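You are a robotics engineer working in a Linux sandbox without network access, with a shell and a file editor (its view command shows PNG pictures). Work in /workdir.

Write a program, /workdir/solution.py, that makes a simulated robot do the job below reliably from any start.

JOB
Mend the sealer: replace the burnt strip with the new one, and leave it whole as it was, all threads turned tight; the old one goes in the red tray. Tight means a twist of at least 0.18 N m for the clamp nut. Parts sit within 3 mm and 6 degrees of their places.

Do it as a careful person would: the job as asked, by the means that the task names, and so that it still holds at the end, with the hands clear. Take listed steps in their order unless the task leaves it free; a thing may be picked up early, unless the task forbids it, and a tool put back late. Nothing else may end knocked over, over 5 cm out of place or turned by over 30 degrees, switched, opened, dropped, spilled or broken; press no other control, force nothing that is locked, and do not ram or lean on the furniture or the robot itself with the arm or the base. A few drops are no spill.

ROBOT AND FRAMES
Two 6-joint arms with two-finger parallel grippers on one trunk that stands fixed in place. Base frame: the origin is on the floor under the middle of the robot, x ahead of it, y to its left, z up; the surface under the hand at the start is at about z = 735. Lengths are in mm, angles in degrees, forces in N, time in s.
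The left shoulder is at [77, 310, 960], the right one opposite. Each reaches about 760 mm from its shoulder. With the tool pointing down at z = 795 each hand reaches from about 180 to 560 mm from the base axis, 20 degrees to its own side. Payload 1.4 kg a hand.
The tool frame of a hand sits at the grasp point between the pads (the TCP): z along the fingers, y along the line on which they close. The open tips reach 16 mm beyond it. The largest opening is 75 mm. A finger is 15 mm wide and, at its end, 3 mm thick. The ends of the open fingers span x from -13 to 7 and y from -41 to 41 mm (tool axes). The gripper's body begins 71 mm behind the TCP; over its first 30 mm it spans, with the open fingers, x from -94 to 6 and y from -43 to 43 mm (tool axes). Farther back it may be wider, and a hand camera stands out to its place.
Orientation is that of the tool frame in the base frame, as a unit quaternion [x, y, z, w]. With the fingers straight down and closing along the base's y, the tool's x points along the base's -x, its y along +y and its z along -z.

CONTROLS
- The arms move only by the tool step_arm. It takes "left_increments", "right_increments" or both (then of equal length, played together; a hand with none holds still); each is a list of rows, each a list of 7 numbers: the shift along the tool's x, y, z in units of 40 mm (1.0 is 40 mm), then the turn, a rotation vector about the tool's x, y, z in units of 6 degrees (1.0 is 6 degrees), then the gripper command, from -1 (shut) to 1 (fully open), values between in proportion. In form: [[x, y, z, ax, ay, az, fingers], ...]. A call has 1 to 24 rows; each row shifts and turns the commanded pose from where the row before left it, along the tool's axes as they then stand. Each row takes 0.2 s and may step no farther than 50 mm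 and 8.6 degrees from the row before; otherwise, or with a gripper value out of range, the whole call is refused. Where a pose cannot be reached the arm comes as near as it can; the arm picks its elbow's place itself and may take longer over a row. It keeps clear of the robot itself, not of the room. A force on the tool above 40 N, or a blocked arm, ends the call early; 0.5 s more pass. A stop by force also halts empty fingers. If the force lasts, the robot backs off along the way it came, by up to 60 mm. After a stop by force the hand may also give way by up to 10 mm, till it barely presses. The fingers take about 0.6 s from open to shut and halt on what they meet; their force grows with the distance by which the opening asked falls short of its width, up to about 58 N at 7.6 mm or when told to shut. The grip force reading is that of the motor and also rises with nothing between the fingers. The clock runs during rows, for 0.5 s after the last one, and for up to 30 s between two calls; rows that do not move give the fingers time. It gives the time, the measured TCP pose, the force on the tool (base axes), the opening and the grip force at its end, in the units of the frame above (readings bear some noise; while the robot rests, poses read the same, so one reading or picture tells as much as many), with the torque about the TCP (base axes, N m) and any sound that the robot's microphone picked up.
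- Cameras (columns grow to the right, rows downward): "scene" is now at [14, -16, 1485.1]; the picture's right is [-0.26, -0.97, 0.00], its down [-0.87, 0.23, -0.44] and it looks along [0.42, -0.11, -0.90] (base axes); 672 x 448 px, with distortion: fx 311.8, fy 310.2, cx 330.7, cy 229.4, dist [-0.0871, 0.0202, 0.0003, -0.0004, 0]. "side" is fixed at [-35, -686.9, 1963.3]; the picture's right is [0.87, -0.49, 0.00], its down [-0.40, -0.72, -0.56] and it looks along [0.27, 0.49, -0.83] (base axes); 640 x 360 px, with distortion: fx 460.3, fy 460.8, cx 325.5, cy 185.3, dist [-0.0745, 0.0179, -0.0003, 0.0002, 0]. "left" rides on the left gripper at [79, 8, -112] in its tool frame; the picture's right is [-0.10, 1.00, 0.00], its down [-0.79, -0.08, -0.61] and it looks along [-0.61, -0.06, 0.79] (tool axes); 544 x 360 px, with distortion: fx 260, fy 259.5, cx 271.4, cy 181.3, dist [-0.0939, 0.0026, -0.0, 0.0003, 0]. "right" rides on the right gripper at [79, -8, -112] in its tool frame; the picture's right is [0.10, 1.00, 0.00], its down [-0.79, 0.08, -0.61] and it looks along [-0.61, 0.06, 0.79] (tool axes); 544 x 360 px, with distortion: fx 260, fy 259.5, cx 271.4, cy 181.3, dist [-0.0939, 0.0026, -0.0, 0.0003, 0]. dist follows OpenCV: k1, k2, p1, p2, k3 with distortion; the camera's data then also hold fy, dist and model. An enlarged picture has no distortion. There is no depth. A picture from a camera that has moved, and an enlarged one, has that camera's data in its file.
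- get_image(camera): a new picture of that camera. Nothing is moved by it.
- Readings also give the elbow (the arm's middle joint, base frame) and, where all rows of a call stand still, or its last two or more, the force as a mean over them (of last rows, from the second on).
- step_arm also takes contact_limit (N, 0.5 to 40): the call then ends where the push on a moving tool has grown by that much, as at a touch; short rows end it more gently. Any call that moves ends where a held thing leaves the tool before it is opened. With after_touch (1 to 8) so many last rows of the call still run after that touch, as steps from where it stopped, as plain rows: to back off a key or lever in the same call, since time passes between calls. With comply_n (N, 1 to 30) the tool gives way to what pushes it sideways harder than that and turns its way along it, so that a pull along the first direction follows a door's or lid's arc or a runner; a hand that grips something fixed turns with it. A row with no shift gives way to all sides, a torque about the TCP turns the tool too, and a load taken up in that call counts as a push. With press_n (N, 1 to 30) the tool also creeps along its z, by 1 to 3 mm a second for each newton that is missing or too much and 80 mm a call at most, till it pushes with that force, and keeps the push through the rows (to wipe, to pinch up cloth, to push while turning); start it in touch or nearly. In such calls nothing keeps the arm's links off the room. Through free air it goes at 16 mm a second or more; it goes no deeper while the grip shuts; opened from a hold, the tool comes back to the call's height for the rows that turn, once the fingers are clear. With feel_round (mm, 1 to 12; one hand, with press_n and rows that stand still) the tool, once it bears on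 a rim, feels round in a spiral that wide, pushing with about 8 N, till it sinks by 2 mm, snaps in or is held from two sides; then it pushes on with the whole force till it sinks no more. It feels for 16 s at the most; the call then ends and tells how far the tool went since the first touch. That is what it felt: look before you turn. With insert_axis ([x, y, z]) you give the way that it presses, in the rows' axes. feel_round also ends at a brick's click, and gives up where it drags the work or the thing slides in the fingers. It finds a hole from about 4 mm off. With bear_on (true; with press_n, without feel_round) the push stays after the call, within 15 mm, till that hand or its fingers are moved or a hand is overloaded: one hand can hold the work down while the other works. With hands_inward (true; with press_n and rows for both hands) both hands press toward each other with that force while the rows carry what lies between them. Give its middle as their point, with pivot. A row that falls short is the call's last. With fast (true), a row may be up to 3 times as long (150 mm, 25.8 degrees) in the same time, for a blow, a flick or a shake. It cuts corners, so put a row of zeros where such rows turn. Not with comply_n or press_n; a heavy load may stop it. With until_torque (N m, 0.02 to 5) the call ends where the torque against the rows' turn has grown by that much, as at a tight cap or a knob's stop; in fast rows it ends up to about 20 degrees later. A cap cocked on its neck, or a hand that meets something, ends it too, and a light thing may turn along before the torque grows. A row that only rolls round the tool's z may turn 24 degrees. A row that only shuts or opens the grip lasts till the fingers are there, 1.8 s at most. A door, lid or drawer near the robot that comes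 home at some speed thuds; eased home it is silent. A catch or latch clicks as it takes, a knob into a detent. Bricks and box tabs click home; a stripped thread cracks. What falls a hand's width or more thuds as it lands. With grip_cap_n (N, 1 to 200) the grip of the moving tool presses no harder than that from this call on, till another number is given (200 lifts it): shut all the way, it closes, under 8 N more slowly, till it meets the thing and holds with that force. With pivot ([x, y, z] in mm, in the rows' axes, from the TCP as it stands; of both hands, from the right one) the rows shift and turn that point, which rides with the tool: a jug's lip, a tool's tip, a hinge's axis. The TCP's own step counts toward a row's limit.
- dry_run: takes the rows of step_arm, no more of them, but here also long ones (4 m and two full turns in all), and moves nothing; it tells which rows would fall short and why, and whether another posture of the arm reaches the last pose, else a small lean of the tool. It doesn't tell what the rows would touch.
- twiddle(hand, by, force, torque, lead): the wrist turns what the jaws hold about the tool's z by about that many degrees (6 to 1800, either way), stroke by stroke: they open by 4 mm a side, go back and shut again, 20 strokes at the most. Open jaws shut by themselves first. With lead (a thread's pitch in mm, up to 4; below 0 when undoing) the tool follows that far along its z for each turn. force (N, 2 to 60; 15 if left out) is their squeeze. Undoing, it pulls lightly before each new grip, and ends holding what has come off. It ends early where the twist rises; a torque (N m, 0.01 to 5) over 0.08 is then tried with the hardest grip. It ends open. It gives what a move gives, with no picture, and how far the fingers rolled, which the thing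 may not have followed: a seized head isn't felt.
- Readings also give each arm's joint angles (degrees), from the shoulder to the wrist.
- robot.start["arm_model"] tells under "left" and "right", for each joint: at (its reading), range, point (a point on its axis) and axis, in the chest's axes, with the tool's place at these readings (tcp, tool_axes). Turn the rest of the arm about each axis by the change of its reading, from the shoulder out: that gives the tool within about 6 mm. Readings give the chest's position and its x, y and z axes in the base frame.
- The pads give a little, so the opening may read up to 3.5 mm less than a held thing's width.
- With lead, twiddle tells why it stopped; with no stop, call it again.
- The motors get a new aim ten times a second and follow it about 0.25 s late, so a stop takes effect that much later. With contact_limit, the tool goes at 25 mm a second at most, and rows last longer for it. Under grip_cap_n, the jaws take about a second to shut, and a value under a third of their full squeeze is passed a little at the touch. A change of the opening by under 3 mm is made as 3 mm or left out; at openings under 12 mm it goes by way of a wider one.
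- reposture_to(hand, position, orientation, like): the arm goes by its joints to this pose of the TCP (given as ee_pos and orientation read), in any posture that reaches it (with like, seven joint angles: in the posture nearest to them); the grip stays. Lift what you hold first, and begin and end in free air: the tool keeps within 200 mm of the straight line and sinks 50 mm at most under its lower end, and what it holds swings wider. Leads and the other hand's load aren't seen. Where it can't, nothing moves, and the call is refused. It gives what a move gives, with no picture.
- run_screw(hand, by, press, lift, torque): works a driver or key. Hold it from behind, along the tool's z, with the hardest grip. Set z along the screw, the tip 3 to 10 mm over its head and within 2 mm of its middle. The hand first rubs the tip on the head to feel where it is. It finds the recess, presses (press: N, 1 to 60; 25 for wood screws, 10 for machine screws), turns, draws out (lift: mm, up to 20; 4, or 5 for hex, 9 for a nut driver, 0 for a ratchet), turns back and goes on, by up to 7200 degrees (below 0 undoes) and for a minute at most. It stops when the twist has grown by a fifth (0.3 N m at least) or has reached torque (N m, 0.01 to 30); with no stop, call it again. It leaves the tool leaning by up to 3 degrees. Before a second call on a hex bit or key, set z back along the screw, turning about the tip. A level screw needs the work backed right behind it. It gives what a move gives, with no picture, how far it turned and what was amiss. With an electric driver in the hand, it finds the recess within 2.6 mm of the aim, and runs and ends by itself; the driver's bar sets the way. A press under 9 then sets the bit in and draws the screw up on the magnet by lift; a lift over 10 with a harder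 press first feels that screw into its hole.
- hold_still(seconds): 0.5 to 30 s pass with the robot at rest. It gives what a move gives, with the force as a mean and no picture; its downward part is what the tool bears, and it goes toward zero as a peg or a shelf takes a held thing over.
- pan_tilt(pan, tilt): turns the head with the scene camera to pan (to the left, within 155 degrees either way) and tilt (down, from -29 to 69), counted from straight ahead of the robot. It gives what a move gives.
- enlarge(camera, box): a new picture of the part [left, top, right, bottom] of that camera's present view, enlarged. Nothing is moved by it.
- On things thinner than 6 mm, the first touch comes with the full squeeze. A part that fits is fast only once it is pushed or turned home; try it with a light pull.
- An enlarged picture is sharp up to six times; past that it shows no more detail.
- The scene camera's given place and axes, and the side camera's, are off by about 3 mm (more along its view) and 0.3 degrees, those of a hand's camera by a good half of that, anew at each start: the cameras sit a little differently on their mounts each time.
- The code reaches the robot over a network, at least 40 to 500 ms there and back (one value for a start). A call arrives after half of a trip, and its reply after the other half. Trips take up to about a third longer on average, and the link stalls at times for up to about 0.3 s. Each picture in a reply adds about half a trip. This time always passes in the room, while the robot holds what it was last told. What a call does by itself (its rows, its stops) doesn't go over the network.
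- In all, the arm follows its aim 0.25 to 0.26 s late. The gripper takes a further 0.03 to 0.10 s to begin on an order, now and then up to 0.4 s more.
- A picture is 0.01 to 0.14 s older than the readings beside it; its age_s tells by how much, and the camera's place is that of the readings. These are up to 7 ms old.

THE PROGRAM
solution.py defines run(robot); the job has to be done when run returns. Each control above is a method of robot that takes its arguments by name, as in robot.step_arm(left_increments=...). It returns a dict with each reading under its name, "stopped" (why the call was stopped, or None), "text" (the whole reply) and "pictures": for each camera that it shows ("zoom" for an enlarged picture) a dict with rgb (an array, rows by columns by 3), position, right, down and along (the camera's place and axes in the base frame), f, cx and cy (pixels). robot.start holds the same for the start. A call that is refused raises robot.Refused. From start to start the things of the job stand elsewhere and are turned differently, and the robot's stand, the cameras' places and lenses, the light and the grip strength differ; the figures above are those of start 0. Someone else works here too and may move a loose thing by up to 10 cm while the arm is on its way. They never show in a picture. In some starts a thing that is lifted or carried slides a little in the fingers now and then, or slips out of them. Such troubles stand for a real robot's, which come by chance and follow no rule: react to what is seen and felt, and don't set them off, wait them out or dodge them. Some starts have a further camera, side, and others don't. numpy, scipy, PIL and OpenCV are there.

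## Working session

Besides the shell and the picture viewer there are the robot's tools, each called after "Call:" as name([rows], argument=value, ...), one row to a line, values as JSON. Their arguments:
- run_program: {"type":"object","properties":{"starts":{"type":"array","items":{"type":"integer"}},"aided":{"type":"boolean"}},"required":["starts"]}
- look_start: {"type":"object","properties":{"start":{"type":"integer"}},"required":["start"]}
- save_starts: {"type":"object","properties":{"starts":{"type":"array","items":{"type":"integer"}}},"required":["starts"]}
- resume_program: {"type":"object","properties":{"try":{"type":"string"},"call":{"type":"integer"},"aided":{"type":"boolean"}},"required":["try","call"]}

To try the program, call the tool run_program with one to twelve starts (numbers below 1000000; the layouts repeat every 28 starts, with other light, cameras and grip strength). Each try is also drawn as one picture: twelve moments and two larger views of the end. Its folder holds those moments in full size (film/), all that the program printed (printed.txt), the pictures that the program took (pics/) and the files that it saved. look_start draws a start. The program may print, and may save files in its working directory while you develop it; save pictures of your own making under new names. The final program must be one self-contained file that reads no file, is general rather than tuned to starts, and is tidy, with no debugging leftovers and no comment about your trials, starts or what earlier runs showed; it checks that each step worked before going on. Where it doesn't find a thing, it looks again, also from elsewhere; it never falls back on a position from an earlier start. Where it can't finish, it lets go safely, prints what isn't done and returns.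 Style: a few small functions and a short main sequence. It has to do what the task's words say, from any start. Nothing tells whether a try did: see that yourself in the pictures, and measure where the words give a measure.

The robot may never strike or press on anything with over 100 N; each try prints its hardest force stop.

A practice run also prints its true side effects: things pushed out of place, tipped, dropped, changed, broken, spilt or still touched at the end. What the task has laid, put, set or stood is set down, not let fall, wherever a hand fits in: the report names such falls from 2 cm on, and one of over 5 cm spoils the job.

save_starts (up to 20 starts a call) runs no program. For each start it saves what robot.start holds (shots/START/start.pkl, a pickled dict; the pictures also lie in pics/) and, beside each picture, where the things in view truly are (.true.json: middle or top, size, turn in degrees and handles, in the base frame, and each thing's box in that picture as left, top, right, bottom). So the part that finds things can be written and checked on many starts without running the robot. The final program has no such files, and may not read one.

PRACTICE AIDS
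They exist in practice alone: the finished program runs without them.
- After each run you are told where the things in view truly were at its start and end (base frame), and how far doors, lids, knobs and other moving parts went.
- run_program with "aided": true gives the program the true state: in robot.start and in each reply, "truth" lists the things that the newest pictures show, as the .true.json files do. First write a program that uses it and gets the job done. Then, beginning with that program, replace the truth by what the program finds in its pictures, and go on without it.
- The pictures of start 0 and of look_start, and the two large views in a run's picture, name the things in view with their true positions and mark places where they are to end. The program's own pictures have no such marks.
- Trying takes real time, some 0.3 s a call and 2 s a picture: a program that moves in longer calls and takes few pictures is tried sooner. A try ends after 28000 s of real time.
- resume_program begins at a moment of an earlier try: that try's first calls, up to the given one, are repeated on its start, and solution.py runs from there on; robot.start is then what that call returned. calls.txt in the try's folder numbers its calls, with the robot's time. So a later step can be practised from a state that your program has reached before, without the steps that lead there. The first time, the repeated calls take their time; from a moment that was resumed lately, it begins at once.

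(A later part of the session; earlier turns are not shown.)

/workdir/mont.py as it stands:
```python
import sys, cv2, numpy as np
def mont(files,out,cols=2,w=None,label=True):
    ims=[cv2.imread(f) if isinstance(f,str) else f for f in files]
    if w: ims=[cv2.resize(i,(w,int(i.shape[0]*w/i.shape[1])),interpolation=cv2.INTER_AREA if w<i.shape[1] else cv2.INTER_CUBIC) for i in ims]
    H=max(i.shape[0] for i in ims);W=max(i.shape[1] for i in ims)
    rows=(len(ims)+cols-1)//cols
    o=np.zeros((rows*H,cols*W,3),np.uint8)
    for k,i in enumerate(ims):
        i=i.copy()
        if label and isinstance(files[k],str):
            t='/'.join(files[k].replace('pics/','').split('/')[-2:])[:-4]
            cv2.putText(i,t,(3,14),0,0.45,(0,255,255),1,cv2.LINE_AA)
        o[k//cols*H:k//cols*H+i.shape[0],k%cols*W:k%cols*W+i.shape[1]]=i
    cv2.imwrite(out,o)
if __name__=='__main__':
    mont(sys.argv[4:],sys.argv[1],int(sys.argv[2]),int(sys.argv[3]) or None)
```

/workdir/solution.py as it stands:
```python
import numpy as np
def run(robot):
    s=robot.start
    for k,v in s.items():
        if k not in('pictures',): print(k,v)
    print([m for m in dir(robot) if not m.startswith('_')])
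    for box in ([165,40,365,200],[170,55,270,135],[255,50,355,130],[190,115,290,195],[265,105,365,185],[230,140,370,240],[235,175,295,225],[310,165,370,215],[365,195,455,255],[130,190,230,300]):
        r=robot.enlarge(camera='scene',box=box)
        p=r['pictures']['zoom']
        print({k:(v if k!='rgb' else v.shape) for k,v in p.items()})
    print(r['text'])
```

View /workdir/tmp/a.png

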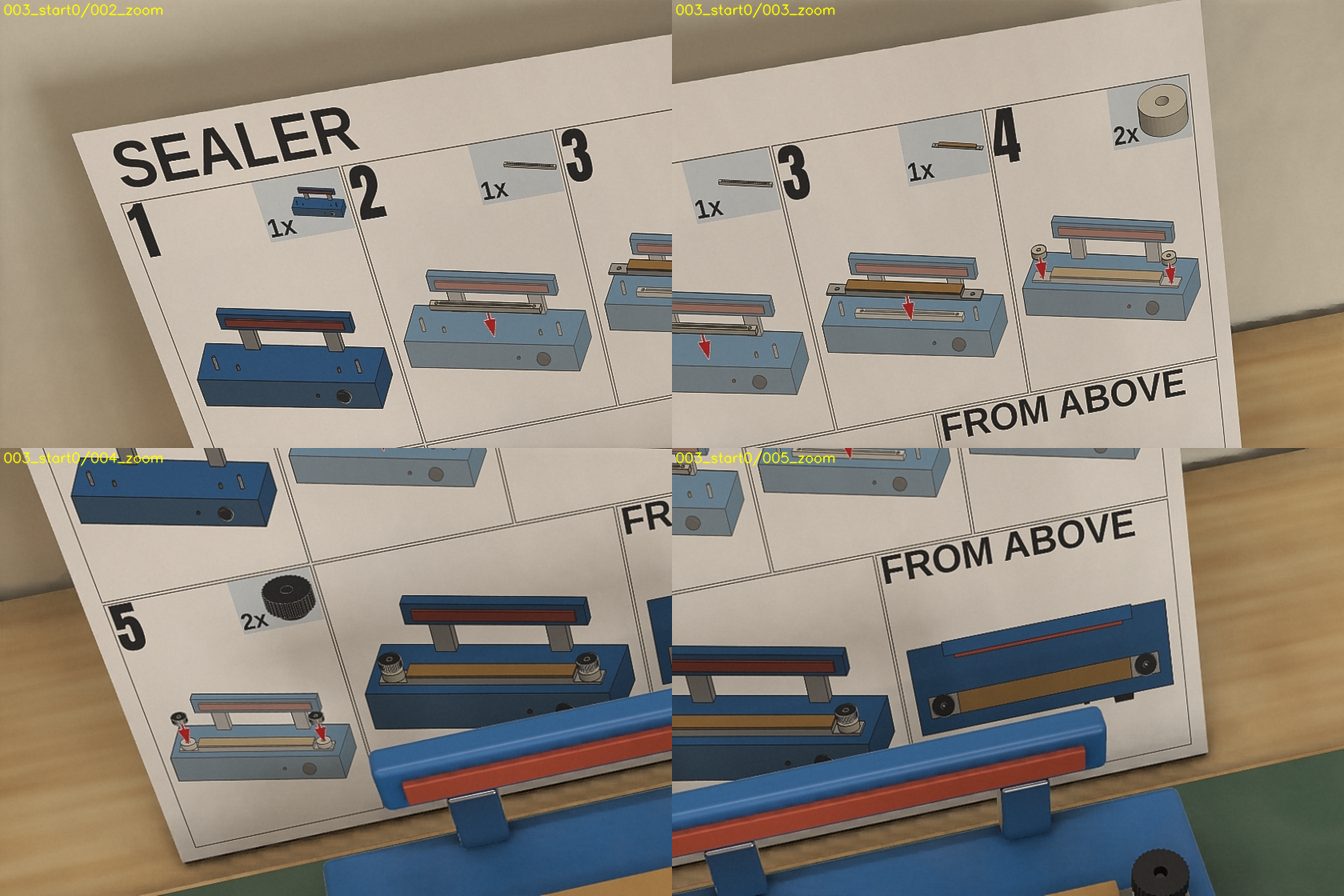

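View /workdir/tmp/b.png

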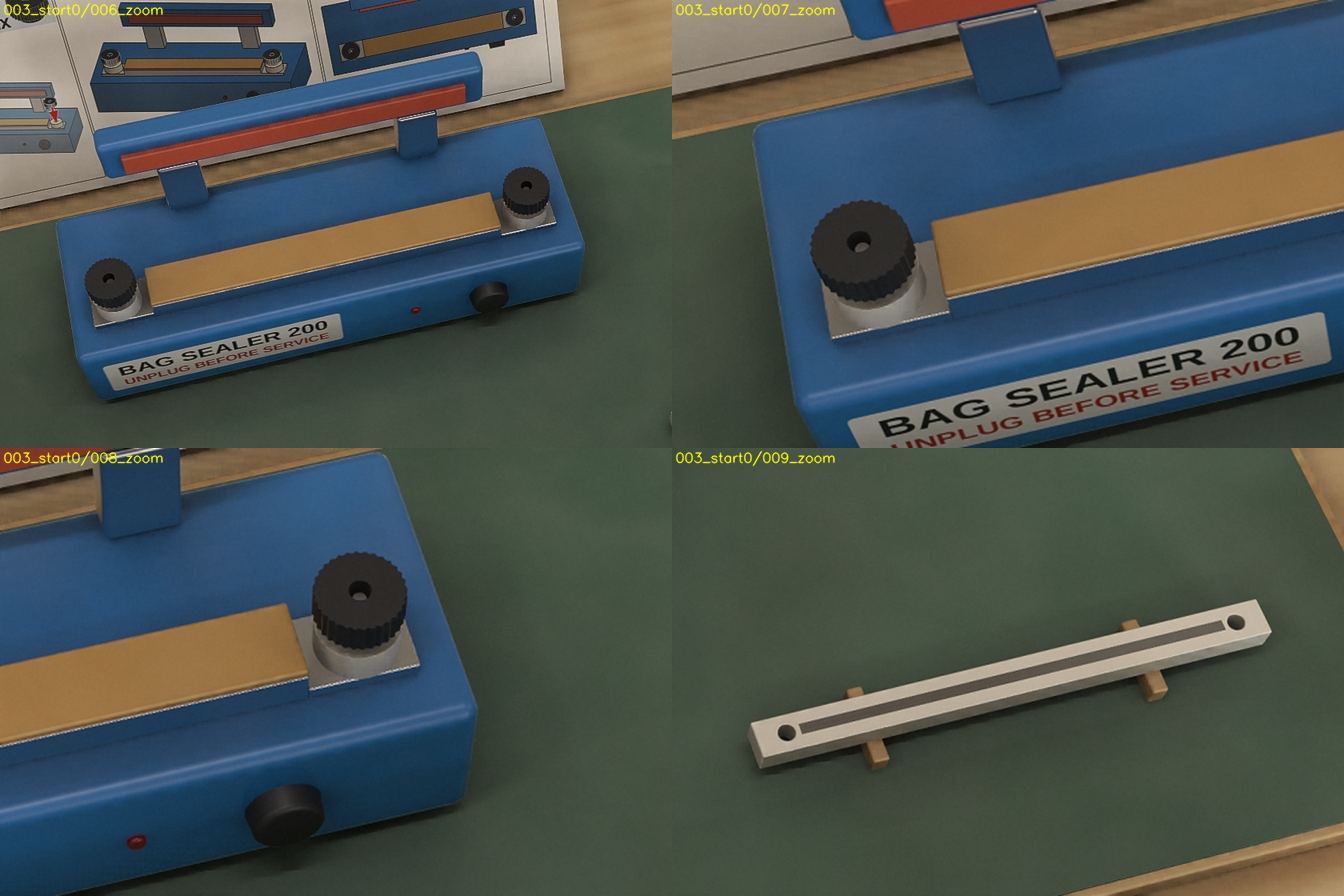

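```bash
cd /workdir; python3 - <<'E'
import json,pickle
for s in range(28):
    d=pickle.load(open(f'shots/{s}/start.pkl','rb'))
    T=json.load(open(f'shots/{s}/pics/000_scene.true.json'))['things']
    print(s,list(d['pictures']),d['head pan, tilt'],d['chest position'],d['left_ee_pos'],d['right_ee_pos'])
    print('    ',' | '.join(f"{t['name'].split()[-1]} {[round(x) for x in t.get('centre',t.get('top'))]} {[round(x) for x in t['size']]} {t['yaw']:.0f}" for t in T if t['name']!='red tray'))
E
python3 mont.py tmp/a.png 3 0 $(for s in 1 2 3 4 5 6 7 8 9; do echo shots/$s/pics/000_scene.png; done); python3 mont.py tmp/b.png 4 500 $(for s in `seq 10 25`; do echo shots/$s/pics/000_scene.png; done)
```

```text
0 ['scene', 'right', 'left', 'side'] [-15.0, 63.9] [-0.1, 0.0, 960.0] [266.5, 454.3, 991.0] [257.3, -470.4, 992.3]
     strip [310, -320, 759] [192, 14, 10] -90 | cover [445, -50, 811] [272, 25, 14] -90 | collar [445, 70, 813] [26, 26, 11] -90 | collar [445, -170, 813] [26, 26, 11] -90 | nut [445, 70, 826] [27, 27, 15] -90 | nut [445, -170, 826] [27, 27, 15] -90 | tray [415, 280, 759] [85, 240, 26] -90
1 ['scene', 'right', 'left', 'side'] [16.0, 68.5] [0.1, -0.2, 960.0] [333.4, 213.7, 994.7] [295.5, -413.6, 995.7]
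     strip [260, -220, 759] [192, 14, 10] -90 | cover [395, 50, 811] [272, 25, 14] -90 | collar [395, 170, 813] [26, 26, 11] -90 | collar [395, -70, 813] [26, 26, 11] -90 | nut [395, 170, 826] [27, 27, 15] -90 | nut [395, -70, 826] [27, 27, 15] -90 | sealer [412, 50, 810] [300, 110, 128] -90 | tray [365, 380, 759] [85, 240, 26] -90 | board [345, 50, 744] [840, 330, 19] -90 | leaflet [627, -7, 868] [420, 193, 265] -90
2 ['scene', 'right', 'left', 'side'] [4.9, 57.5] [0.0, -0.0, 959.9] [267.3, 455.4, 1017.4] [259.2, -470.7, 1024.4]
     strip [360, -320, 759] [192, 14, 10] -90 | cover [495, -50, 811] [272, 25, 14] -90 | collar [495, 70, 813] [26, 26, 11] -90 | collar [495, -170, 813] [26, 26, 11] -90 | nut [495, 70, 826] [27, 27, 15] -90 | nut [495, -170, 826] [27, 27, 15] -90 | tray [465, 280, 759] [85, 240, 26] -90
3 ['scene', 'right', 'left', 'side'] [15.6, 64.2] [0.1, -0.0, 960.1] [333.1, 215.0, 994.5] [275.6, -444.1, 992.0]
     strip [310, -270, 759] [192, 14, 10] -90 | cover [445, 0, 811] [272, 25, 14] -90 | collar [445, 120, 813] [26, 26, 11] -90 | collar [445, -120, 813] [26, 26, 11] -90 | nut [445, 120, 826] [27, 27, 15] -90 | nut [445, -120, 826] [27, 27, 15] -90 | tray [415, 330, 759] [85, 240, 26] -90 | sealer [462, 0, 810] [300, 110, 128] -90 | board [395, 0, 744] [840, 330, 19] -90 | leaflet [673, -6, 868] [420, 193, 265] -90
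4 ['scene', 'right', 'left', 'side'] [-29.8, 59.3] [-0.0, -0.1, 959.9] [299.6, 404.4, 992.8] [294.1, -262.5, 994.4]
     strip [310, -420, 759] [192, 14, 10] -90 | cover [445, -150, 811] [272, 25, 14] -90 | collar [445, -30, 813] [26, 26, 11] -90 | collar [445, -270, 813] [26, 26, 11] -90 | nut [445, -30, 826] [27, 27, 15] -90 | nut [445, -270, 826] [27, 27, 15] -90 | board [395, -150, 744] [840, 330, 19] -90 | sealer [462, -150, 810] [300, 110, 128] -90 | tray [415, 180, 759] [85, 240, 26] -90 | leaflet [670, -150, 868] [420, 193, 265] -90
5 ['scene', 'right', 'left', 'side'] [7.3, 68.8] [-0.1, 0.1, 959.9] [300.5, 148.4, 994.7] [277.7, -447.8, 992.9]
     strip [310, -270, 759] [192, 14, 10] -90 | cover [445, 0, 811] [272, 25, 14] -90 | collar [445, 120, 813] [26, 26, 11] -90 | collar [445, -120, 813] [26, 26, 11] -90 | nut [445, 120, 826] [27, 27, 15] -90 | nut [445, -120, 826] [27, 27, 15] -90 | sealer [462, 0, 810] [300, 110, 128] -90 | board [395, 0, 744] [840, 330, 19] -90 | tray [415, 330, 759] [85, 240, 26] -90 | leaflet [670, 0, 868] [420, 193, 265] -90
6 ['scene', 'right', 'left', 'side'] [-4.9, 56.2] [-0.1, -0.1, 960.0] [280.5, 432.7, 992.5] [316.6, -234.9, 994.3]
     strip [360, -370, 759] [192, 14, 10] -90 | cover [495, -100, 811] [272, 25, 14] -90 | collar [495, 20, 813] [26, 26, 11] -90 | collar [495, -220, 813] [26, 26, 11] -90 | nut [495, 20, 826] [27, 27, 15] -90 | nut [495, -220, 826] [27, 27, 15] -90 | board [445, -100, 744] [840, 330, 19] -90 | sealer [512, -100, 810] [300, 110, 128] -90 | tray [465, 230, 759] [85, 240, 26] -90
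7 ['scene', 'right', 'left', 'side'] [-18.6, 62.1] [-0.0, 0.1, 960.0] [300.2, 395.4, 994.4] [320.3, -231.1, 1017.5]
     strip [260, -420, 759] [192, 14, 10] -90 | cover [395, -150, 811] [272, 25, 14] -90 | collar [395, -30, 813] [26, 26, 11] -90 | collar [395, -270, 813] [26, 26, 11] -90 | nut [395, -30, 826] [27, 27, 15] -90 | nut [395, -270, 826] [27, 27, 15] -90 | sealer [412, -150, 810] [300, 110, 128] -90 | board [345, -150, 744] [840, 330, 19] -90 | tray [365, 180, 759] [85, 240, 26] -90 | leaflet [620, -150, 868] [420, 193, 265] -90
8 ['scene', 'right', 'left', 'side'] [-0.9, 58.0] [0.1, 0.1, 960.0] [301.5, 145.3, 994.5] [314.2, -115.7, 994.4]
     strip [360, -270, 759] [192, 14, 10] -90 | cover [495, 0, 811] [272, 25, 14] -90 | collar [495, 120, 813] [26, 26, 11] -90 | collar [495, -120, 813] [26, 26, 11] -90 | nut [495, 120, 826] [27, 27, 15] -90 | nut [495, -120, 826] [27, 27, 15] -90 | board [445, 0, 744] [840, 330, 19] -90 | sealer [512, 0, 810] [300, 110, 128] -90 | tray [465, 330, 759] [85, 240, 26] -90 | leaflet [720, 0, 868] [420, 193, 265] -90
9 ['scene', 'right', 'left', 'side'] [-7.5, 59.1] [0.1, -0.1, 959.9] [304.2, 134.0, 994.9] [258.4, -469.4, 992.8]
     strip [360, -320, 759] [192, 14, 10] -90 | cover [495, -50, 811] [272, 25, 14] -90 | collar [495, 70, 813] [26, 26, 11] -90 | collar [495, -170, 813] [26, 26, 11] -90 | nut [495, 70, 826] [27, 27, 15] -90 | nut [495, -170, 826] [27, 27, 15] -90 | tray [465, 280, 759] [85, 240, 26] -90 | board [445, -50, 744] [840, 330, 19] -90 | sealer [512, -50, 810] [300, 110, 128] -90
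10 ['scene', 'right', 'left', 'side'] [-21.3, 59.7] [-0.1, -0.0, 960.0] [266.4, 454.6, 992.2] [258.1, -469.5, 993.1]
     strip [310, -320, 759] [192, 14, 10] -90 | cover [445, -50, 811] [272, 25, 14] -90 | collar [445, 70, 813] [26, 26, 11] -90 | collar [445, -170, 813] [26, 26, 11] -90 | nut [445, 70, 826] [27, 27, 15] -90 | nut [445, -170, 826] [27, 27, 15] -90 | tray [415, 280, 759] [85, 240, 26] -90
11 ['scene', 'right', 'left', 'side'] [-23.2, 66.1] [0.1, -0.0, 960.2] [299.2, 404.4, 992.9] [213.2, -512.1, 993.9]
     strip [310, -420, 759] [192, 14, 10] -90 | cover [445, -150, 811] [272, 25, 14] -90 | collar [445, -30, 813] [26, 26, 11] -90 | collar [445, -270, 813] [26, 26, 11] -90 | nut [445, -30, 826] [27, 27, 15] -90 | nut [445, -270, 826] [27, 27, 15] -90 | tray [415, 180, 759] [85, 240, 26] -90
12 ['scene', 'right', 'left', 'side'] [4.5, 62.1] [0.0, 0.0, 959.8] [281.0, 182.2, 1029.0] [277.1, -446.4, 992.4]
     strip [310, -270, 759] [192, 14, 10] -90 | cover [445, 0, 811] [272, 25, 14] -90 | collar [445, 120, 813] [26, 26, 11] -90 | collar [445, -120, 813] [26, 26, 11] -90 | nut [445, 120, 826] [27, 27, 15] -90 | nut [445, -120, 826] [27, 27, 15] -90 | tray [415, 330, 759] [85, 240, 26] -90 | sealer [462, 0, 810] [300, 110, 128] -90 | board [395, 0, 744] [840, 330, 19] -90
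13 ['scene', 'right', 'left', 'side'] [-12.7, 66.9] [0.2, 0.0, 959.9] [281.7, 432.8, 991.5] [238.9, -488.4, 995.4]
     strip [360, -370, 759] [192, 14, 10] -90 | cover [495, -100, 811] [272, 25, 14] -90 | collar [495, 20, 813] [26, 26, 11] -90 | collar [495, -220, 813] [26, 26, 11] -90 | nut [495, 20, 826] [27, 27, 15] -90 | nut [495, -220, 826] [27, 27, 15] -90 | tray [465, 230, 759] [85, 240, 26] -90
14 ['scene', 'right', 'left', 'side'] [-14.8, 65.0] [0.1, -0.1, 960.0] [301.8, 396.2, 992.9] [305.4, -249.3, 1027.0]
     strip [260, -420, 759] [192, 14, 10] -90 | cover [395, -150, 811] [272, 25, 14] -90 | collar [395, -30, 813] [26, 26, 11] -90 | collar [395, -270, 813] [26, 26, 11] -90 | nut [395, -30, 826] [27, 27, 15] -90 | nut [395, -270, 826] [27, 27, 15] -90 | sealer [412, -150, 810] [300, 110, 128] -90 | board [345, -150, 744] [840, 330, 19] -90 | tray [365, 180, 759] [85, 240, 26] -90 | leaflet [620, -150, 868] [420, 193, 265] -90
15 ['scene', 'right', 'left', 'side'] [5.3, 61.5] [0.1, 0.1, 960.1] [249.9, 478.4, 993.4] [276.6, -449.4, 991.9]
     strip [360, -270, 759] [192, 14, 10] -90 | cover [495, 0, 811] [272, 25, 14] -90 | collar [495, 120, 813] [26, 26, 11] -90 | collar [495, -120, 813] [26, 26, 11] -90 | nut [495, 120, 826] [27, 27, 15] -90 | nut [495, -120, 826] [27, 27, 15] -90 | tray [465, 330, 759] [85, 240, 26] -90
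16 ['scene', 'right', 'left', 'side'] [-10.6, 60.2] [-0.1, 0.0, 960.0] [312.5, 118.0, 995.1] [257.5, -468.8, 992.7]
     strip [360, -320, 759] [192, 14, 10] -90 | cover [495, -50, 811] [272, 25, 14] -90 | collar [495, 70, 813] [26, 26, 11] -90 | collar [495, -170, 813] [26, 26, 11] -90 | nut [495, 70, 826] [27, 27, 15] -90 | nut [495, -170, 826] [27, 27, 15] -90 | tray [465, 280, 759] [85, 240, 26] -90 | board [445, -50, 744] [840, 330, 19] -90 | sealer [512, -50, 810] [300, 110, 128] -90
17 ['scene', 'right', 'left', 'side'] [-7.3, 54.9] [-0.0, -0.1, 960.0] [267.0, 454.8, 993.3] [256.5, -469.5, 992.0]
     strip [310, -320, 759] [192, 14, 10] -90 | cover [445, -50, 811] [272, 25, 14] -90 | collar [445, 70, 813] [26, 26, 11] -90 | collar [445, -170, 813] [26, 26, 11] -90 | nut [445, 70, 826] [27, 27, 15] -90 | nut [445, -170, 826] [27, 27, 15] -90 | tray [415, 280, 759] [85, 240, 26] -90
18 ['scene', 'right', 'left', 'side'] [-25.3, 67.2] [0.0, -0.1, 960.1] [299.0, 394.7, 992.9] [289.0, -267.9, 994.0]
     strip [260, -420, 759] [192, 14, 10] -90 | cover [395, -150, 811] [272, 25, 14] -90 | collar [395, -30, 813] [26, 26, 11] -90 | collar [395, -270, 813] [26, 26, 11] -90 | nut [395, -30, 826] [27, 27, 15] -90 | nut [395, -270, 826] [27, 27, 15] -90 | sealer [412, -150, 810] [300, 110, 128] -90 | board [345, -150, 744] [840, 330, 19] -90 | tray [365, 180, 759] [85, 240, 26] -90 | leaflet [620, -150, 868] [420, 193, 265] -90
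19 ['scene', 'right', 'left', 'side'] [6.1, 59.8] [-0.0, -0.1, 960.2] [286.7, 169.9, 994.4] [273.6, -446.3, 992.7]
     strip [360, -270, 759] [192, 14, 10] -90 | cover [495, 0, 811] [272, 25, 14] -90 | collar [495, 120, 813] [26, 26, 11] -90 | collar [495, -120, 813] [26, 26, 11] -90 | nut [495, 120, 826] [27, 27, 15] -90 | nut [495, -120, 826] [27, 27, 15] -90 | tray [465, 330, 759] [85, 240, 26] -90 | board [445, 0, 744] [840, 330, 19] -90 | sealer [512, 0, 810] [300, 110, 128] -90
20 ['scene', 'right', 'left', 'side'] [-11.6, 53.6] [-0.1, 0.1, 960.2] [266.5, 455.1, 991.8] [259.1, -470.8, 992.8]
     strip [360, -320, 759] [192, 14, 10] -90 | cover [495, -50, 811] [272, 25, 14] -90 | collar [495, 70, 813] [26, 26, 11] -90 | collar [495, -170, 813] [26, 26, 11] -90 | nut [495, 70, 826] [27, 27, 15] -90 | nut [495, -170, 826] [27, 27, 15] -90 | tray [465, 280, 759] [85, 240, 26] -90
21 ['scene', 'right', 'left', 'side'] [-0.6, 53.6] [0.1, -0.0, 960.0] [266.9, 454.5, 1012.8] [255.5, -467.2, 1020.7]
     strip [310, -320, 759] [192, 14, 10] -90 | cover [445, -50, 811] [272, 25, 14] -90 | collar [445, 70, 813] [26, 26, 11] -90 | collar [445, -170, 813] [26, 26, 11] -90 | nut [445, 70, 826] [27, 27, 15] -90 | nut [445, -170, 826] [27, 27, 15] -90 | tray [415, 280, 759] [85, 240, 26] -90
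22 ['scene', 'right', 'left', 'side'] [-2.9, 59.7] [0.2, -0.0, 959.9] [294.1, 155.0, 994.7] [274.1, -446.4, 991.9]
     strip [360, -270, 759] [192, 14, 10] -90 | cover [495, 0, 811] [272, 25, 14] -90 | collar [495, 120, 813] [26, 26, 11] -90 | collar [495, -120, 813] [26, 26, 11] -90 | nut [495, 120, 826] [27, 27, 15] -90 | nut [495, -120, 826] [27, 27, 15] -90 | board [445, 0, 744] [840, 330, 19] -90 | sealer [512, 0, 810] [300, 110, 128] -90 | tray [465, 330, 759] [85, 240, 26] -90
23 ['scene', 'right', 'left', 'side'] [-12.2, 61.0] [-0.1, 0.1, 960.1] [301.9, 143.4, 994.7] [256.9, -466.8, 1023.8]
     strip [360, -320, 759] [192, 14, 10] -90 | cover [495, -50, 811] [272, 25, 14] -90 | collar [495, 70, 813] [26, 26, 11] -90 | collar [495, -170, 813] [26, 26, 11] -90 | nut [495, 70, 826] [27, 27, 15] -90 | nut [495, -170, 826] [27, 27, 15] -90 | tray [465, 280, 759] [85, 240, 26] -90 | board [445, -50, 744] [840, 330, 19] -90 | sealer [512, -50, 810] [300, 110, 128] -90
24 ['scene', 'right', 'left', 'side'] [-10.9, 62.5] [-0.0, 0.1, 960.1] [306.7, 134.3, 995.0] [256.2, -469.5, 992.9]
     strip [310, -320, 759] [192, 14, 10] -90 | cover [445, -50, 811] [272, 25, 14] -90 | collar [445, 70, 813] [26, 26, 11] -90 | collar [445, -170, 813] [26, 26, 11] -90 | nut [445, 70, 826] [27, 27, 15] -90 | nut [445, -170, 826] [27, 27, 15] -90 | tray [415, 280, 759] [85, 240, 26] -90 | sealer [462, -50, 810] [300, 110, 128] -90 | board [395, -50, 744] [840, 330, 19] -90 | leaflet [670, -50, 868] [420, 193, 265] -90
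25 ['scene', 'right', 'left', 'side'] [-0.4, 59.3] [0.0, -0.2, 959.9] [249.1, 109.4, 1031.6] [256.3, -466.6, 1027.9]
     strip [360, -320, 759] [192, 14, 10] -90 | cover [495, -50, 811] [272, 25, 14] -90 | collar [495, 70, 813] [26, 26, 11] -90 | collar [495, -170, 813] [26, 26, 11] -90 | nut [495, 70, 826] [27, 27, 15] -90 | nut [495, -170, 826] [27, 27, 15] -90 | board [445, -50, 744] [840, 330, 19] -90 | tray [465, 280, 759] [85, 240, 26] -90 | sealer [512, -50, 810] [300, 110, 128] -90
26 ['scene', 'right', 'left', 'side'] [-11.4, 67.9] [0.1, -0.1, 959.8] [266.1, 454.3, 992.3] [258.7, -471.6, 993.6]
     strip [310, -320, 759] [192, 14, 10] -90 | cover [445, -50, 811] [272, 25, 14] -90 | collar [445, 70, 813] [26, 26, 11] -90 | collar [445, -170, 813] [26, 26, 11] -90 | nut [445, 70, 826] [27, 27, 15] -90 | nut [445, -170, 826] [27, 27, 15] -90 | tray [415, 280, 759] [85, 240, 26] -90
27 ['scene', 'right', 'left', 'side'] [-16.3, 55.4] [-0.1, 0.1, 960.1] [267.0, 454.6, 991.0] [257.9, -470.4, 993.2]
     strip [310, -320, 759] [192, 14, 10] -90 | cover [445, -50, 811] [272, 25, 14] -90 | collar [445, 70, 813] [26, 26, 11] -90 | collar [445, -170, 813] [26, 26, 11] -90 | nut [445, 70, 826] [27, 27, 15] -90 | nut [445, -170, 826] [27, 27, 15] -90 | tray [415, 280, 759] [85, 240, 26] -90
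```

View /workdir/tmp/a.png

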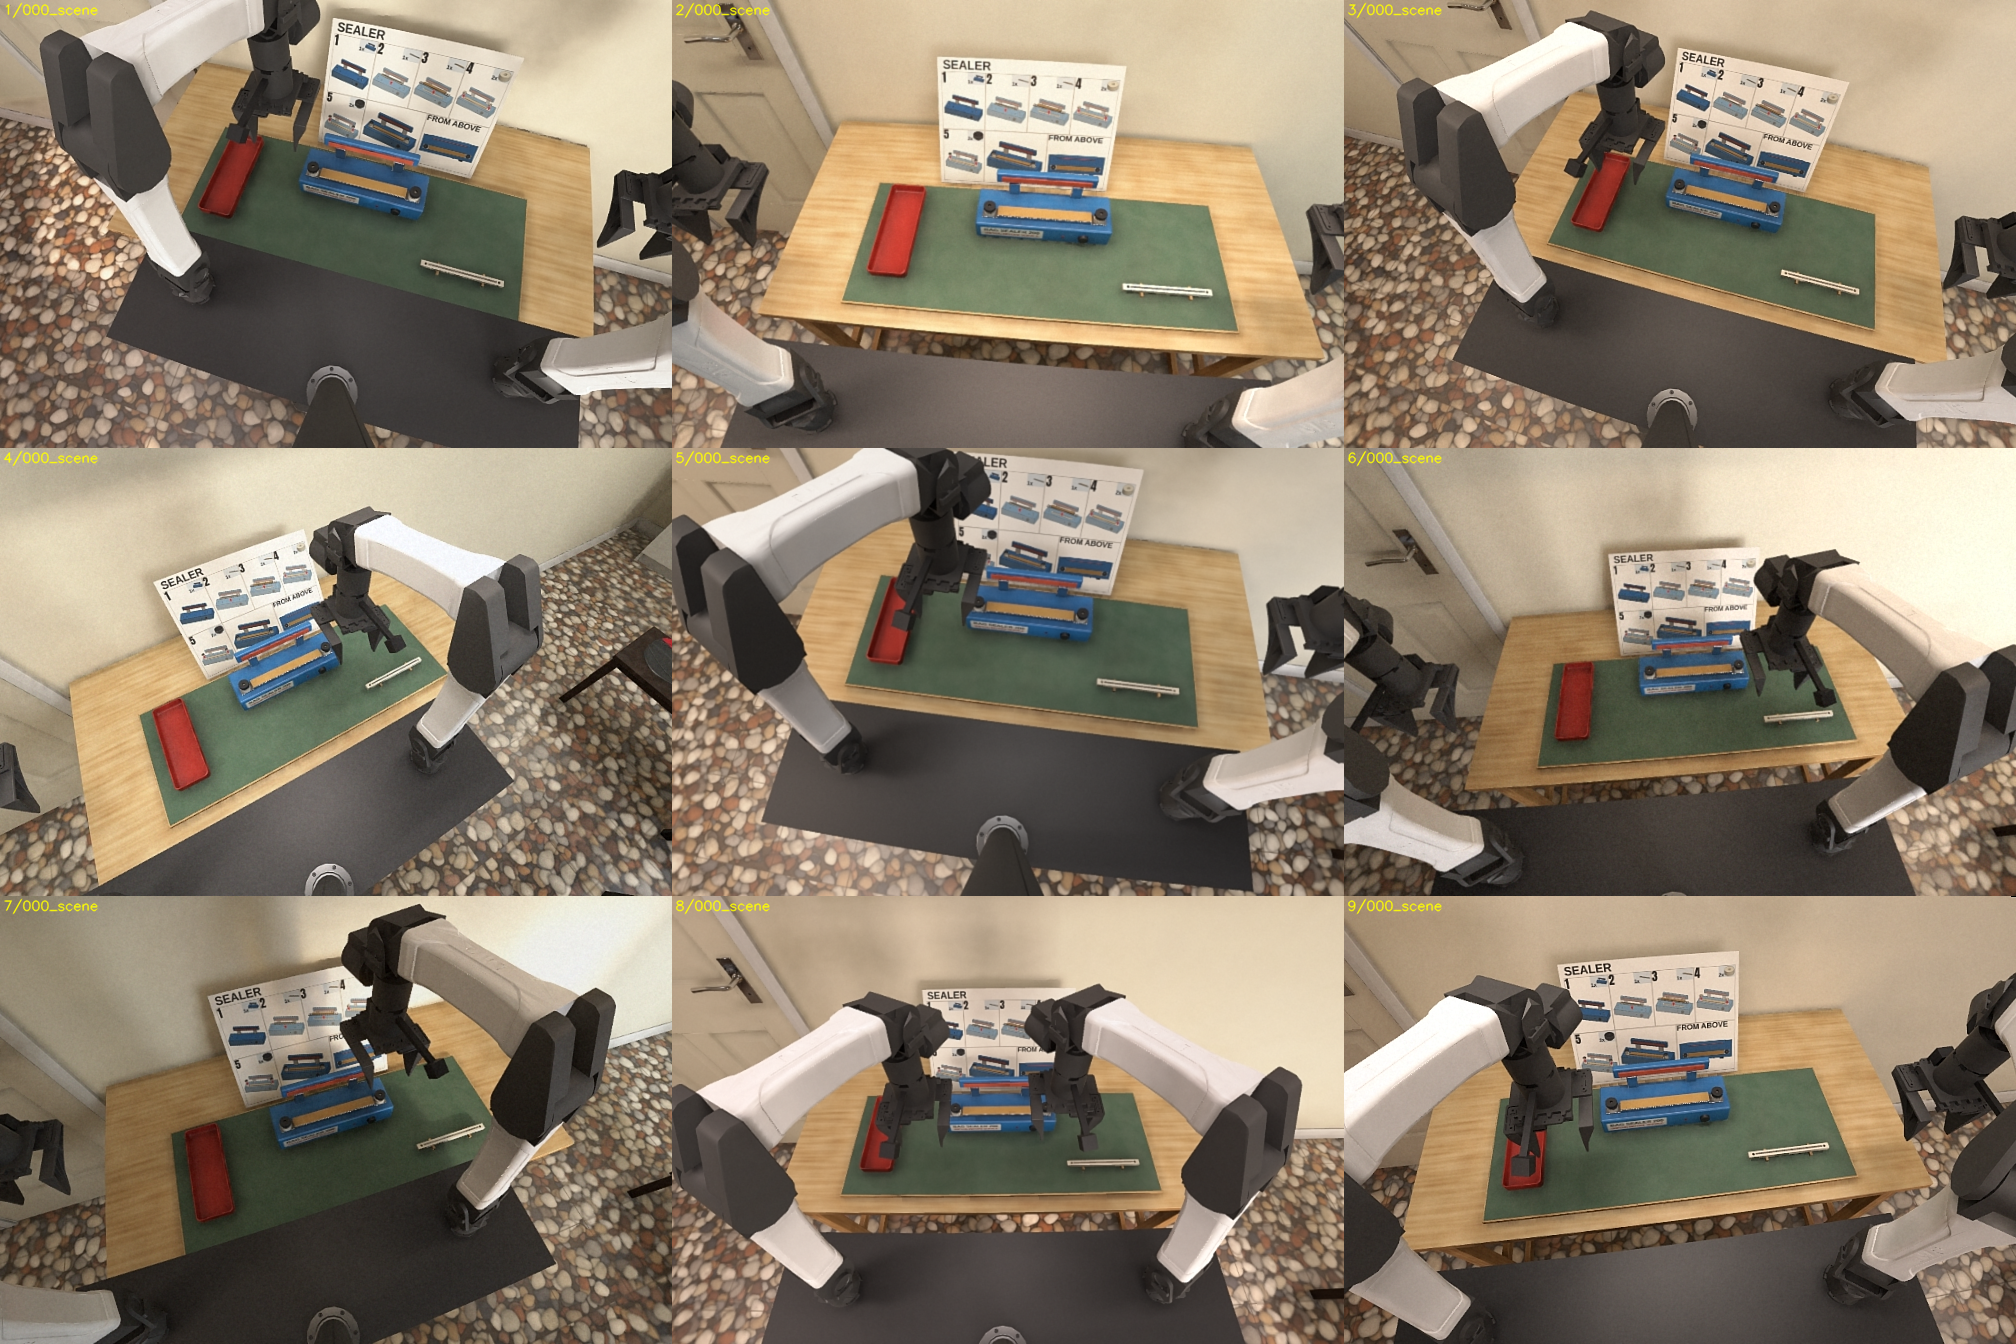

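View /workdir/tmp/b.png

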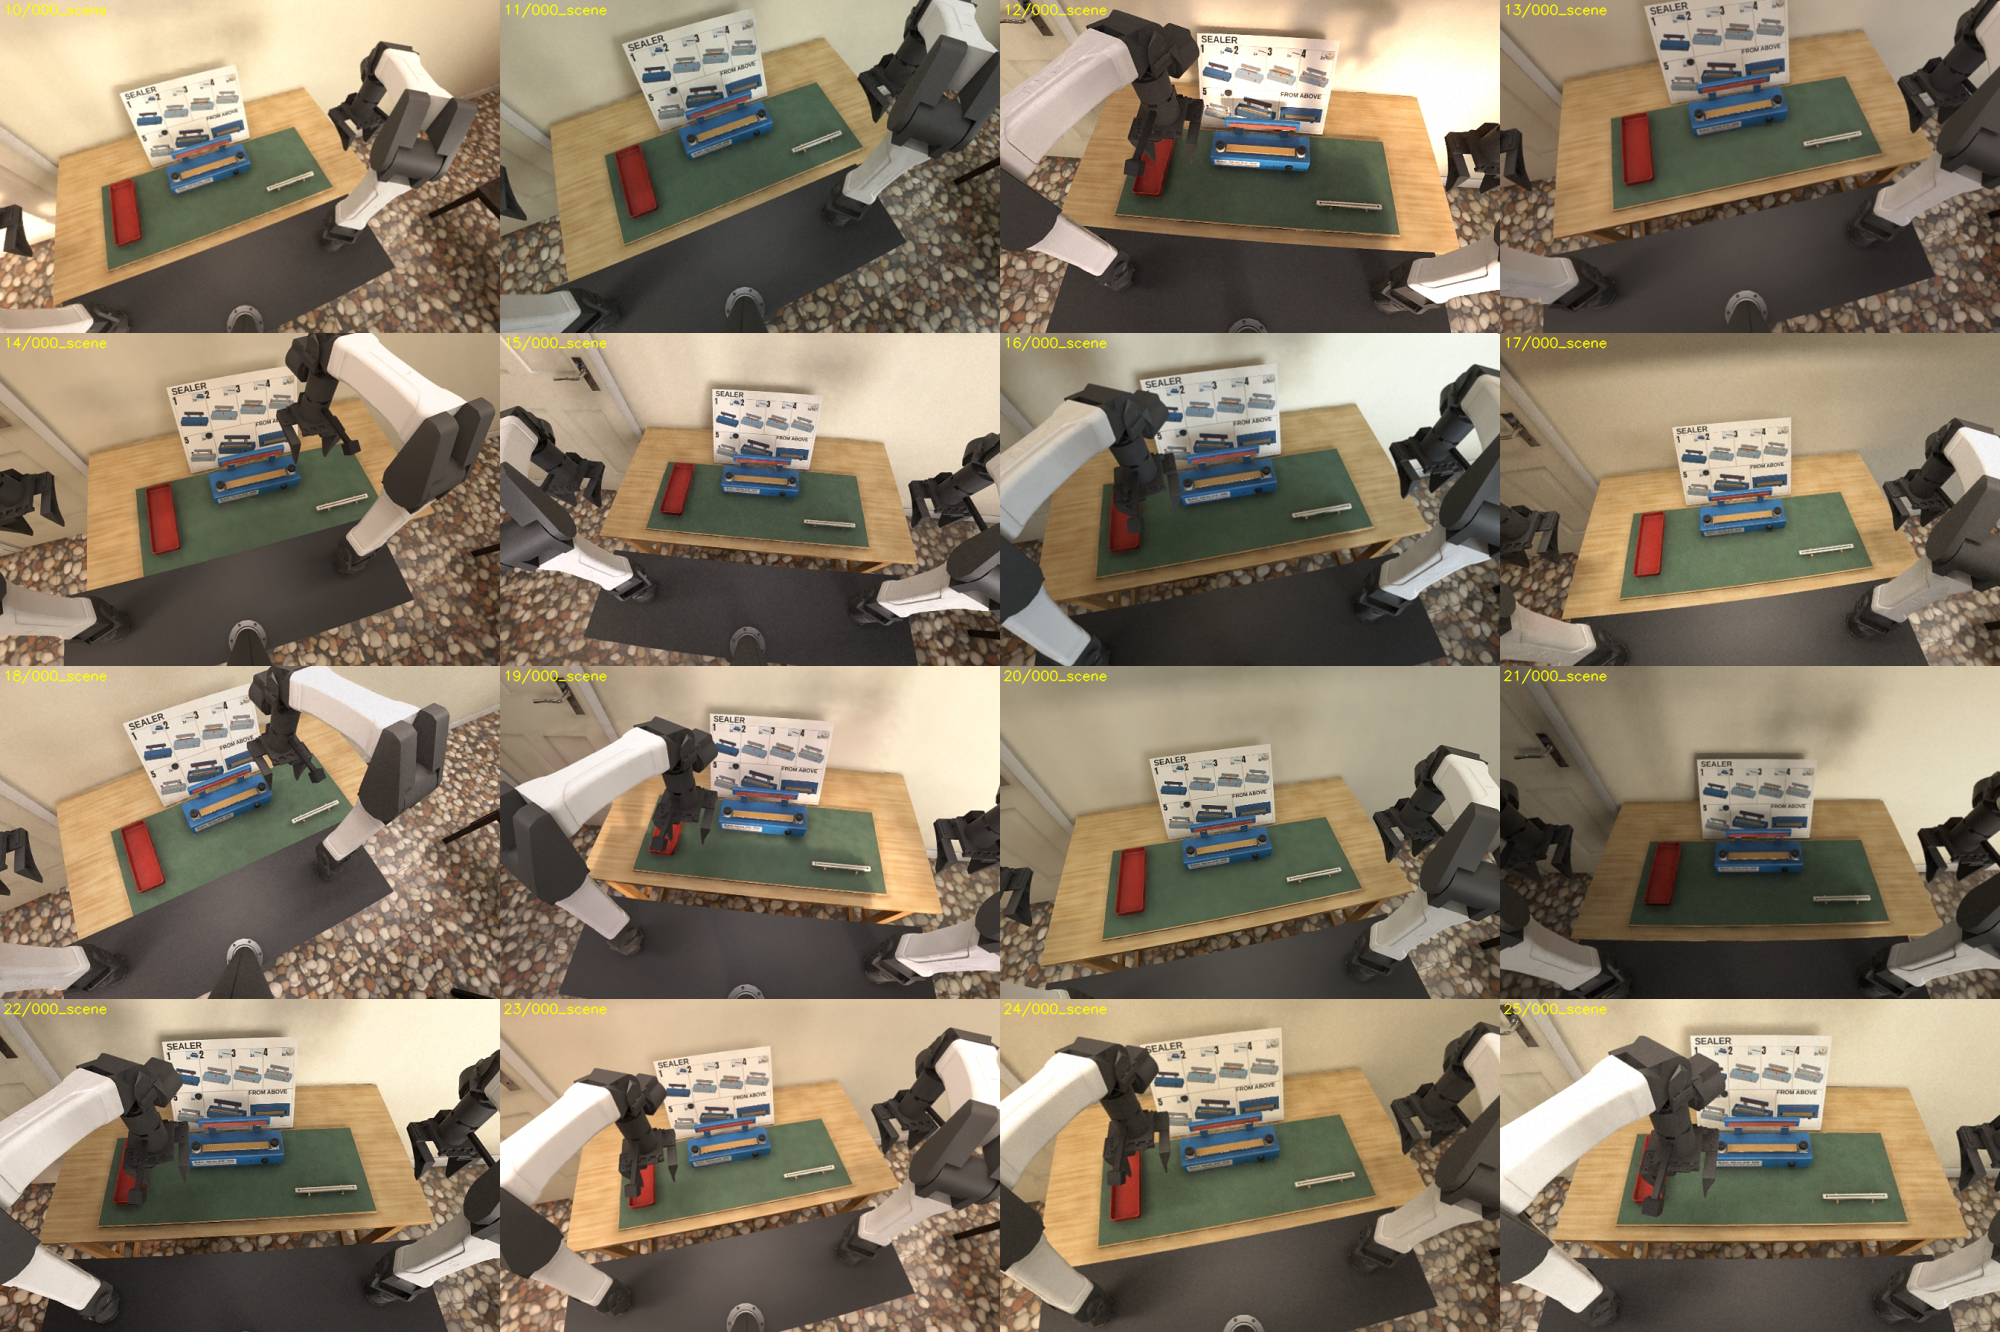

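```bash
cd /workdir; cat > kin.py <<'E'
import numpy as np, pickle
from scipy.spatial.transform import Rotation as Rot
from scipy.optimize import least_squares
def fk(m,q,chest=(0,0,960)):
    R=np.eye(3);t=np.zeros(3)
    for a,p,ax,qq in zip(m['at'],m['point'],m['axis'],q):
        ax=np.array(ax);p=np.array(p)
        if not ax.any(): continue
        r=Rot.from_rotvec(ax/np.linalg.norm(ax)*np.radians(qq-a)).as_matrix()
        t=t+R@(p-r@p);R=R@r
    return R@np.array(m['tcp'])+t+chest, R@np.array(m['tool_axes']).T
def down(yaw):
    return Rot.from_euler('z',yaw,degrees=True).as_matrix()@np.diag([-1.,1,-1])
def ik(m,p,R,q0=None):
    idx=[0,1,3,4,5,6]
    lo=np.array(m['range'])[idx,0];hi=np.array(m['range'])[idx,1]
    def f(x):
        q=np.zeros(7);q[idx]=x
        P,Q=fk(m,q)
        return np.r_[P-p,Rot.from_matrix(Q@R.T).as_rotvec()*300]
    x0=np.array(m['at'] if q0 is None else q0)[idx]
    r=least_squares(f,np.clip(x0,lo+1,hi-1),bounds=(lo,hi))
    return r.x,np.linalg.norm(r.fun)
if __name__=='__main__':
    d=pickle.load(open('shots/0/start.pkl','rb'))
    print(d.keys())
    M=d['arm_model']
    for name,p in [('left',(495,20)),('right',(495,20)),('left',(445,-30)),('right',(445,-30)),('left',(495,70)),('left',(495,120)),('right',(495,0)),('left',(445,70)),('right',(395,-70))]:
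        for z in (840,875):
            o=[]
            for yaw in range(-165,166,15):
                q,e=ik(M[name],np.r_[p,z],down(yaw))
                if e<.5:o.append(f'{yaw}({q[2]:.0f},{q[3]:.0f},{q[5]:.0f})')
            print(name,p,z,' '.join(o))
E
python3 kin.py
```

```text
dict_keys(['stopped', 'text', 'clock', 'left_ee_pos', 'left_orientation', 'left_force', 'left_moment', 'left_opening', 'left_gripper_force', 'left_joint angles', 'left_elbow', 'right_ee_pos', 'right_orientation', 'right_force', 'right_moment', 'right_opening', 'right_gripper_force', 'right_joint angles', 'right_elbow', 'chest position', 'chest axes', 'head pan, tilt', 'pictures', 'arm_model'])
left (495, 20) 840 -150(48,73,-113) -135(38,77,-97) -120(20,86,-82) 60(29,82,88) 75(42,76,103)
left (495, 20) 875 -150(40,81,-113) -135(25,88,-97) 75(32,85,103)
right (495, 20) 840 
right (495, 20) 875 
left (445, -30) 840 -150(51,71,-105) -135(42,75,-89) -120(30,82,-75) 45(36,79,81) 60(46,74,96) 75(54,70,111)
left (445, -30) 875 -150(44,79,-105) -135(32,85,-89) 60(37,82,96) 75(47,78,111)
right (445, -30) 840 -75(71,62,105) -60(66,65,90) -45(60,67,75) -30(54,70,60) -15(47,73,46) 0(41,76,32) 15(36,78,18) 30(34,80,5) 45(34,79,-9) 60(38,78,-23) 75(43,75,-37) 90(49,72,-51) 105(56,69,-65) 120(62,66,-80) 135(67,64,-95) 150(73,62,-110)
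right (445, -30) 875 -75(66,69,105) -60(60,72,90) -45(54,74,75) -30(47,78,60) -15(39,81,46) 0(30,86,32) 75(33,84,-37) 90(41,80,-51) 105(49,77,-65) 120(56,74,-80) 135(62,71,-95) 150(68,68,-110)
left (495, 70) 840 -150(65,65,-118) -135(59,68,-102) -120(52,71,-87) -105(44,75,-72) -90(34,80,-58) 30(30,82,54) 45(41,76,68) 60(50,72,83) 75(57,69,98) 90(63,66,113)
left (495, 70) 875 -150(59,72,-118) -135(53,75,-102) -120(45,78,-87) -105(34,84,-72) 45(30,86,68) 60(42,80,83) 75(51,76,98) 90(58,73,113)
left (495, 120) 840 -135(72,62,-107) -120(66,64,-92) -105(60,67,-77) -90(54,70,-63) -75(48,73,-49) -60(42,76,-34) -45(36,78,-21) -30(33,80,-7) -15(33,80,7) 0(36,78,21) 15(42,76,34) 30(48,73,48) 45(54,70,63) 60(60,67,77) 75(66,64,92) 90(72,62,107)
left (495, 120) 875 -135(67,69,-107) -120(61,71,-92) -105(54,74,-77) -90(47,77,-63) -75(40,81,-49) -60(31,85,-34) 15(31,85,34) 30(39,81,48) 45(47,77,63) 60(54,74,77) 75(61,71,92) 90(66,69,107)
right (495, 0) 840 -75(32,81,105) 135(17,88,-96) 150(37,78,-111)
right (495, 0) 875 
left (445, 70) 840 -150(83,57,-114) -135(78,59,-99) -120(74,61,-84) -105(69,63,-69) -90(64,66,-55) -75(59,68,-40) -60(55,69,-27) -45(53,70,-13) -30(52,71,1) -15(53,70,14) 0(56,69,28) 15(60,67,42) 30(64,65,56) 45(69,63,71) 60(74,61,85) 75(79,59,100) 90(83,57,116)
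left (445, 70) 875 -150(78,64,-114) -135(74,66,-99) -120(69,68,-84) -105(63,70,-69) -90(58,73,-55) -75(53,75,-40) -60(49,77,-27) -45(46,78,-13) -30(45,79,1) -15(46,78,14) 0(49,77,28) 15(53,75,42) 30(58,72,56) 45(64,70,71) 60(69,68,85) 75(74,66,100) 90(78,64,116)
right (395, -70) 840 -75(95,52,103) -60(91,54,88) -45(87,56,74) -30(83,57,59) -15(80,59,45) 0(77,60,31) 15(75,61,18) 30(74,61,4) 45(74,61,-10) 60(76,60,-23) 75(78,59,-37) 90(81,58,-51) 105(85,56,-65) 120(89,55,-79) 135(92,53,-94) 150(96,52,-110)
right (395, -70) 875 -75(91,59,103) -60(87,61,88) -45(83,62,74) -30(79,64,59) -15(75,65,45) 0(72,66,31) 15(70,67,18) 30(69,68,4) 45(69,68,-10) 60(71,67,-23) 75(73,66,-37) 90(76,65,-51) 105(80,63,-65) 120(84,62,-79) 135(88,60,-94) 150(92,59,-110)
```

```bash
cd /workdir; cat > lib0.py <<'E'
import numpy as np, cv2, pickle, time
from scipy.spatial.transform import Rotation as Rot
np.set_printoptions(precision=2,suppress=True,linewidth=160)
def down(yaw,lean=(0,0,0)):
    return Rot.from_rotvec(np.radians(lean)).as_matrix()@Rot.from_euler('z',yaw,degrees=True).as_matrix()@np.diag([-1.,1,-1])
class Arm:
    def __init__(s,robot,side):
        s.robot,s.side=robot,side
        s.read(robot.start); s.cp,s.cR=s.p.copy(),s.R.copy(); s.g=1.
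    def read(s,r):
        s.r=r
        s.p=np.array(r[s.side+'_ee_pos'],float); s.R=Rot.from_quat(r[s.side+'_orientation']).as_matrix()
        s.F=np.array(r[s.side+'_force']); s.M=np.array(r[s.side+'_moment']); s.open=r[s.side+'_opening']; s.q=np.array(r[s.side+'_joint angles'])
    def rows(s,p,R,step=30,ang=7):
        rv=Rot.from_matrix(s.cR.T@R).as_rotvec()
        n=int(max(1,np.ceil(np.linalg.norm(p-s.cp)/step),np.ceil(np.degrees(np.linalg.norm(rv))/ang)))
        out=[];Rk=s.cR
        for k in range(n):
            out.append([*(Rk.T@(p-s.cp)/n/40),*(np.degrees(rv)/n/6),s.g])
            Rk=Rk@Rot.from_rotvec(rv/n).as_matrix()
        return [[float(x) for x in r] for r in out]
    def go(s,p,R=None,step=30,ang=7,still=0,show=True,**kw):
        p=np.array(p,float);R=s.cR if R is None else R
        rows=s.rows(p,R,step,ang)+[[0,0,0,0,0,0,s.g]]*still
        for i in range(0,len(rows),24):
            r=s.robot.step_arm(**{s.side+'_increments':rows[i:i+24]},**kw)
            if r['stopped']:break
        s.cp,s.cR=p,R; s.read(r)
        if show: s.show()
        return r
    def show(s,tag=''):
        print(tag,s.side,'cmd',s.cp,'err',s.p-s.cp,'rot',np.degrees(Rot.from_matrix(s.R@s.cR.T).as_rotvec()),'F',s.F,'M',s.M,'open',s.open,'q',s.q[[0,1,3,4,5,6]],s.r['stopped'],list(s.r.get('pictures',{})))
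E
cat > exp.py <<'E'
def run(robot):
    L,R=Arm(robot,'left'),Arm(robot,'right')
    r=R.go(R.cp);print(r['text'])
    for k in range(3):R.go(R.cp)
    r=R.go([400,-170,930],down(0));print(r['text'])
    for k in range(3):R.go(R.cp)
    robot.get_image(camera='right')
    R.go([445,-170,880],down(0),still=2)
    robot.get_image(camera='right')
    robot.enlarge(camera='right',box=[180,120,360,240])
    for d in ([1,0,0],[1,0,0],[1,0,0],[-1,0,0],[-1,0,0],[-1,0,0],[-1,0,0],[-1,0,0],[-1,0,0],[0,1,0],[0,1,0],[0,1,0],[0,-1,0],[0,-1,0],[0,-1,0],[0,-1,0],[0,-1,0],[0,0,1],[0,0,1],[0,0,1],[0,0,1],[0,0,-1],[0,0,-1],[0,0,-1],[0,0,-1]):
        R.go(R.cp+np.array(d)*2)
    R.go([445,-100,900],down(90),still=2)
    robot.get_image(camera='right')
    R.go([445,-50,860],down(90),still=2)
    robot.get_image(camera='right')
    robot.get_image(camera='scene')
    robot.get_image(camera='side')
E
cat lib0.py exp.py > solution.py
```

```text
(no output)
```

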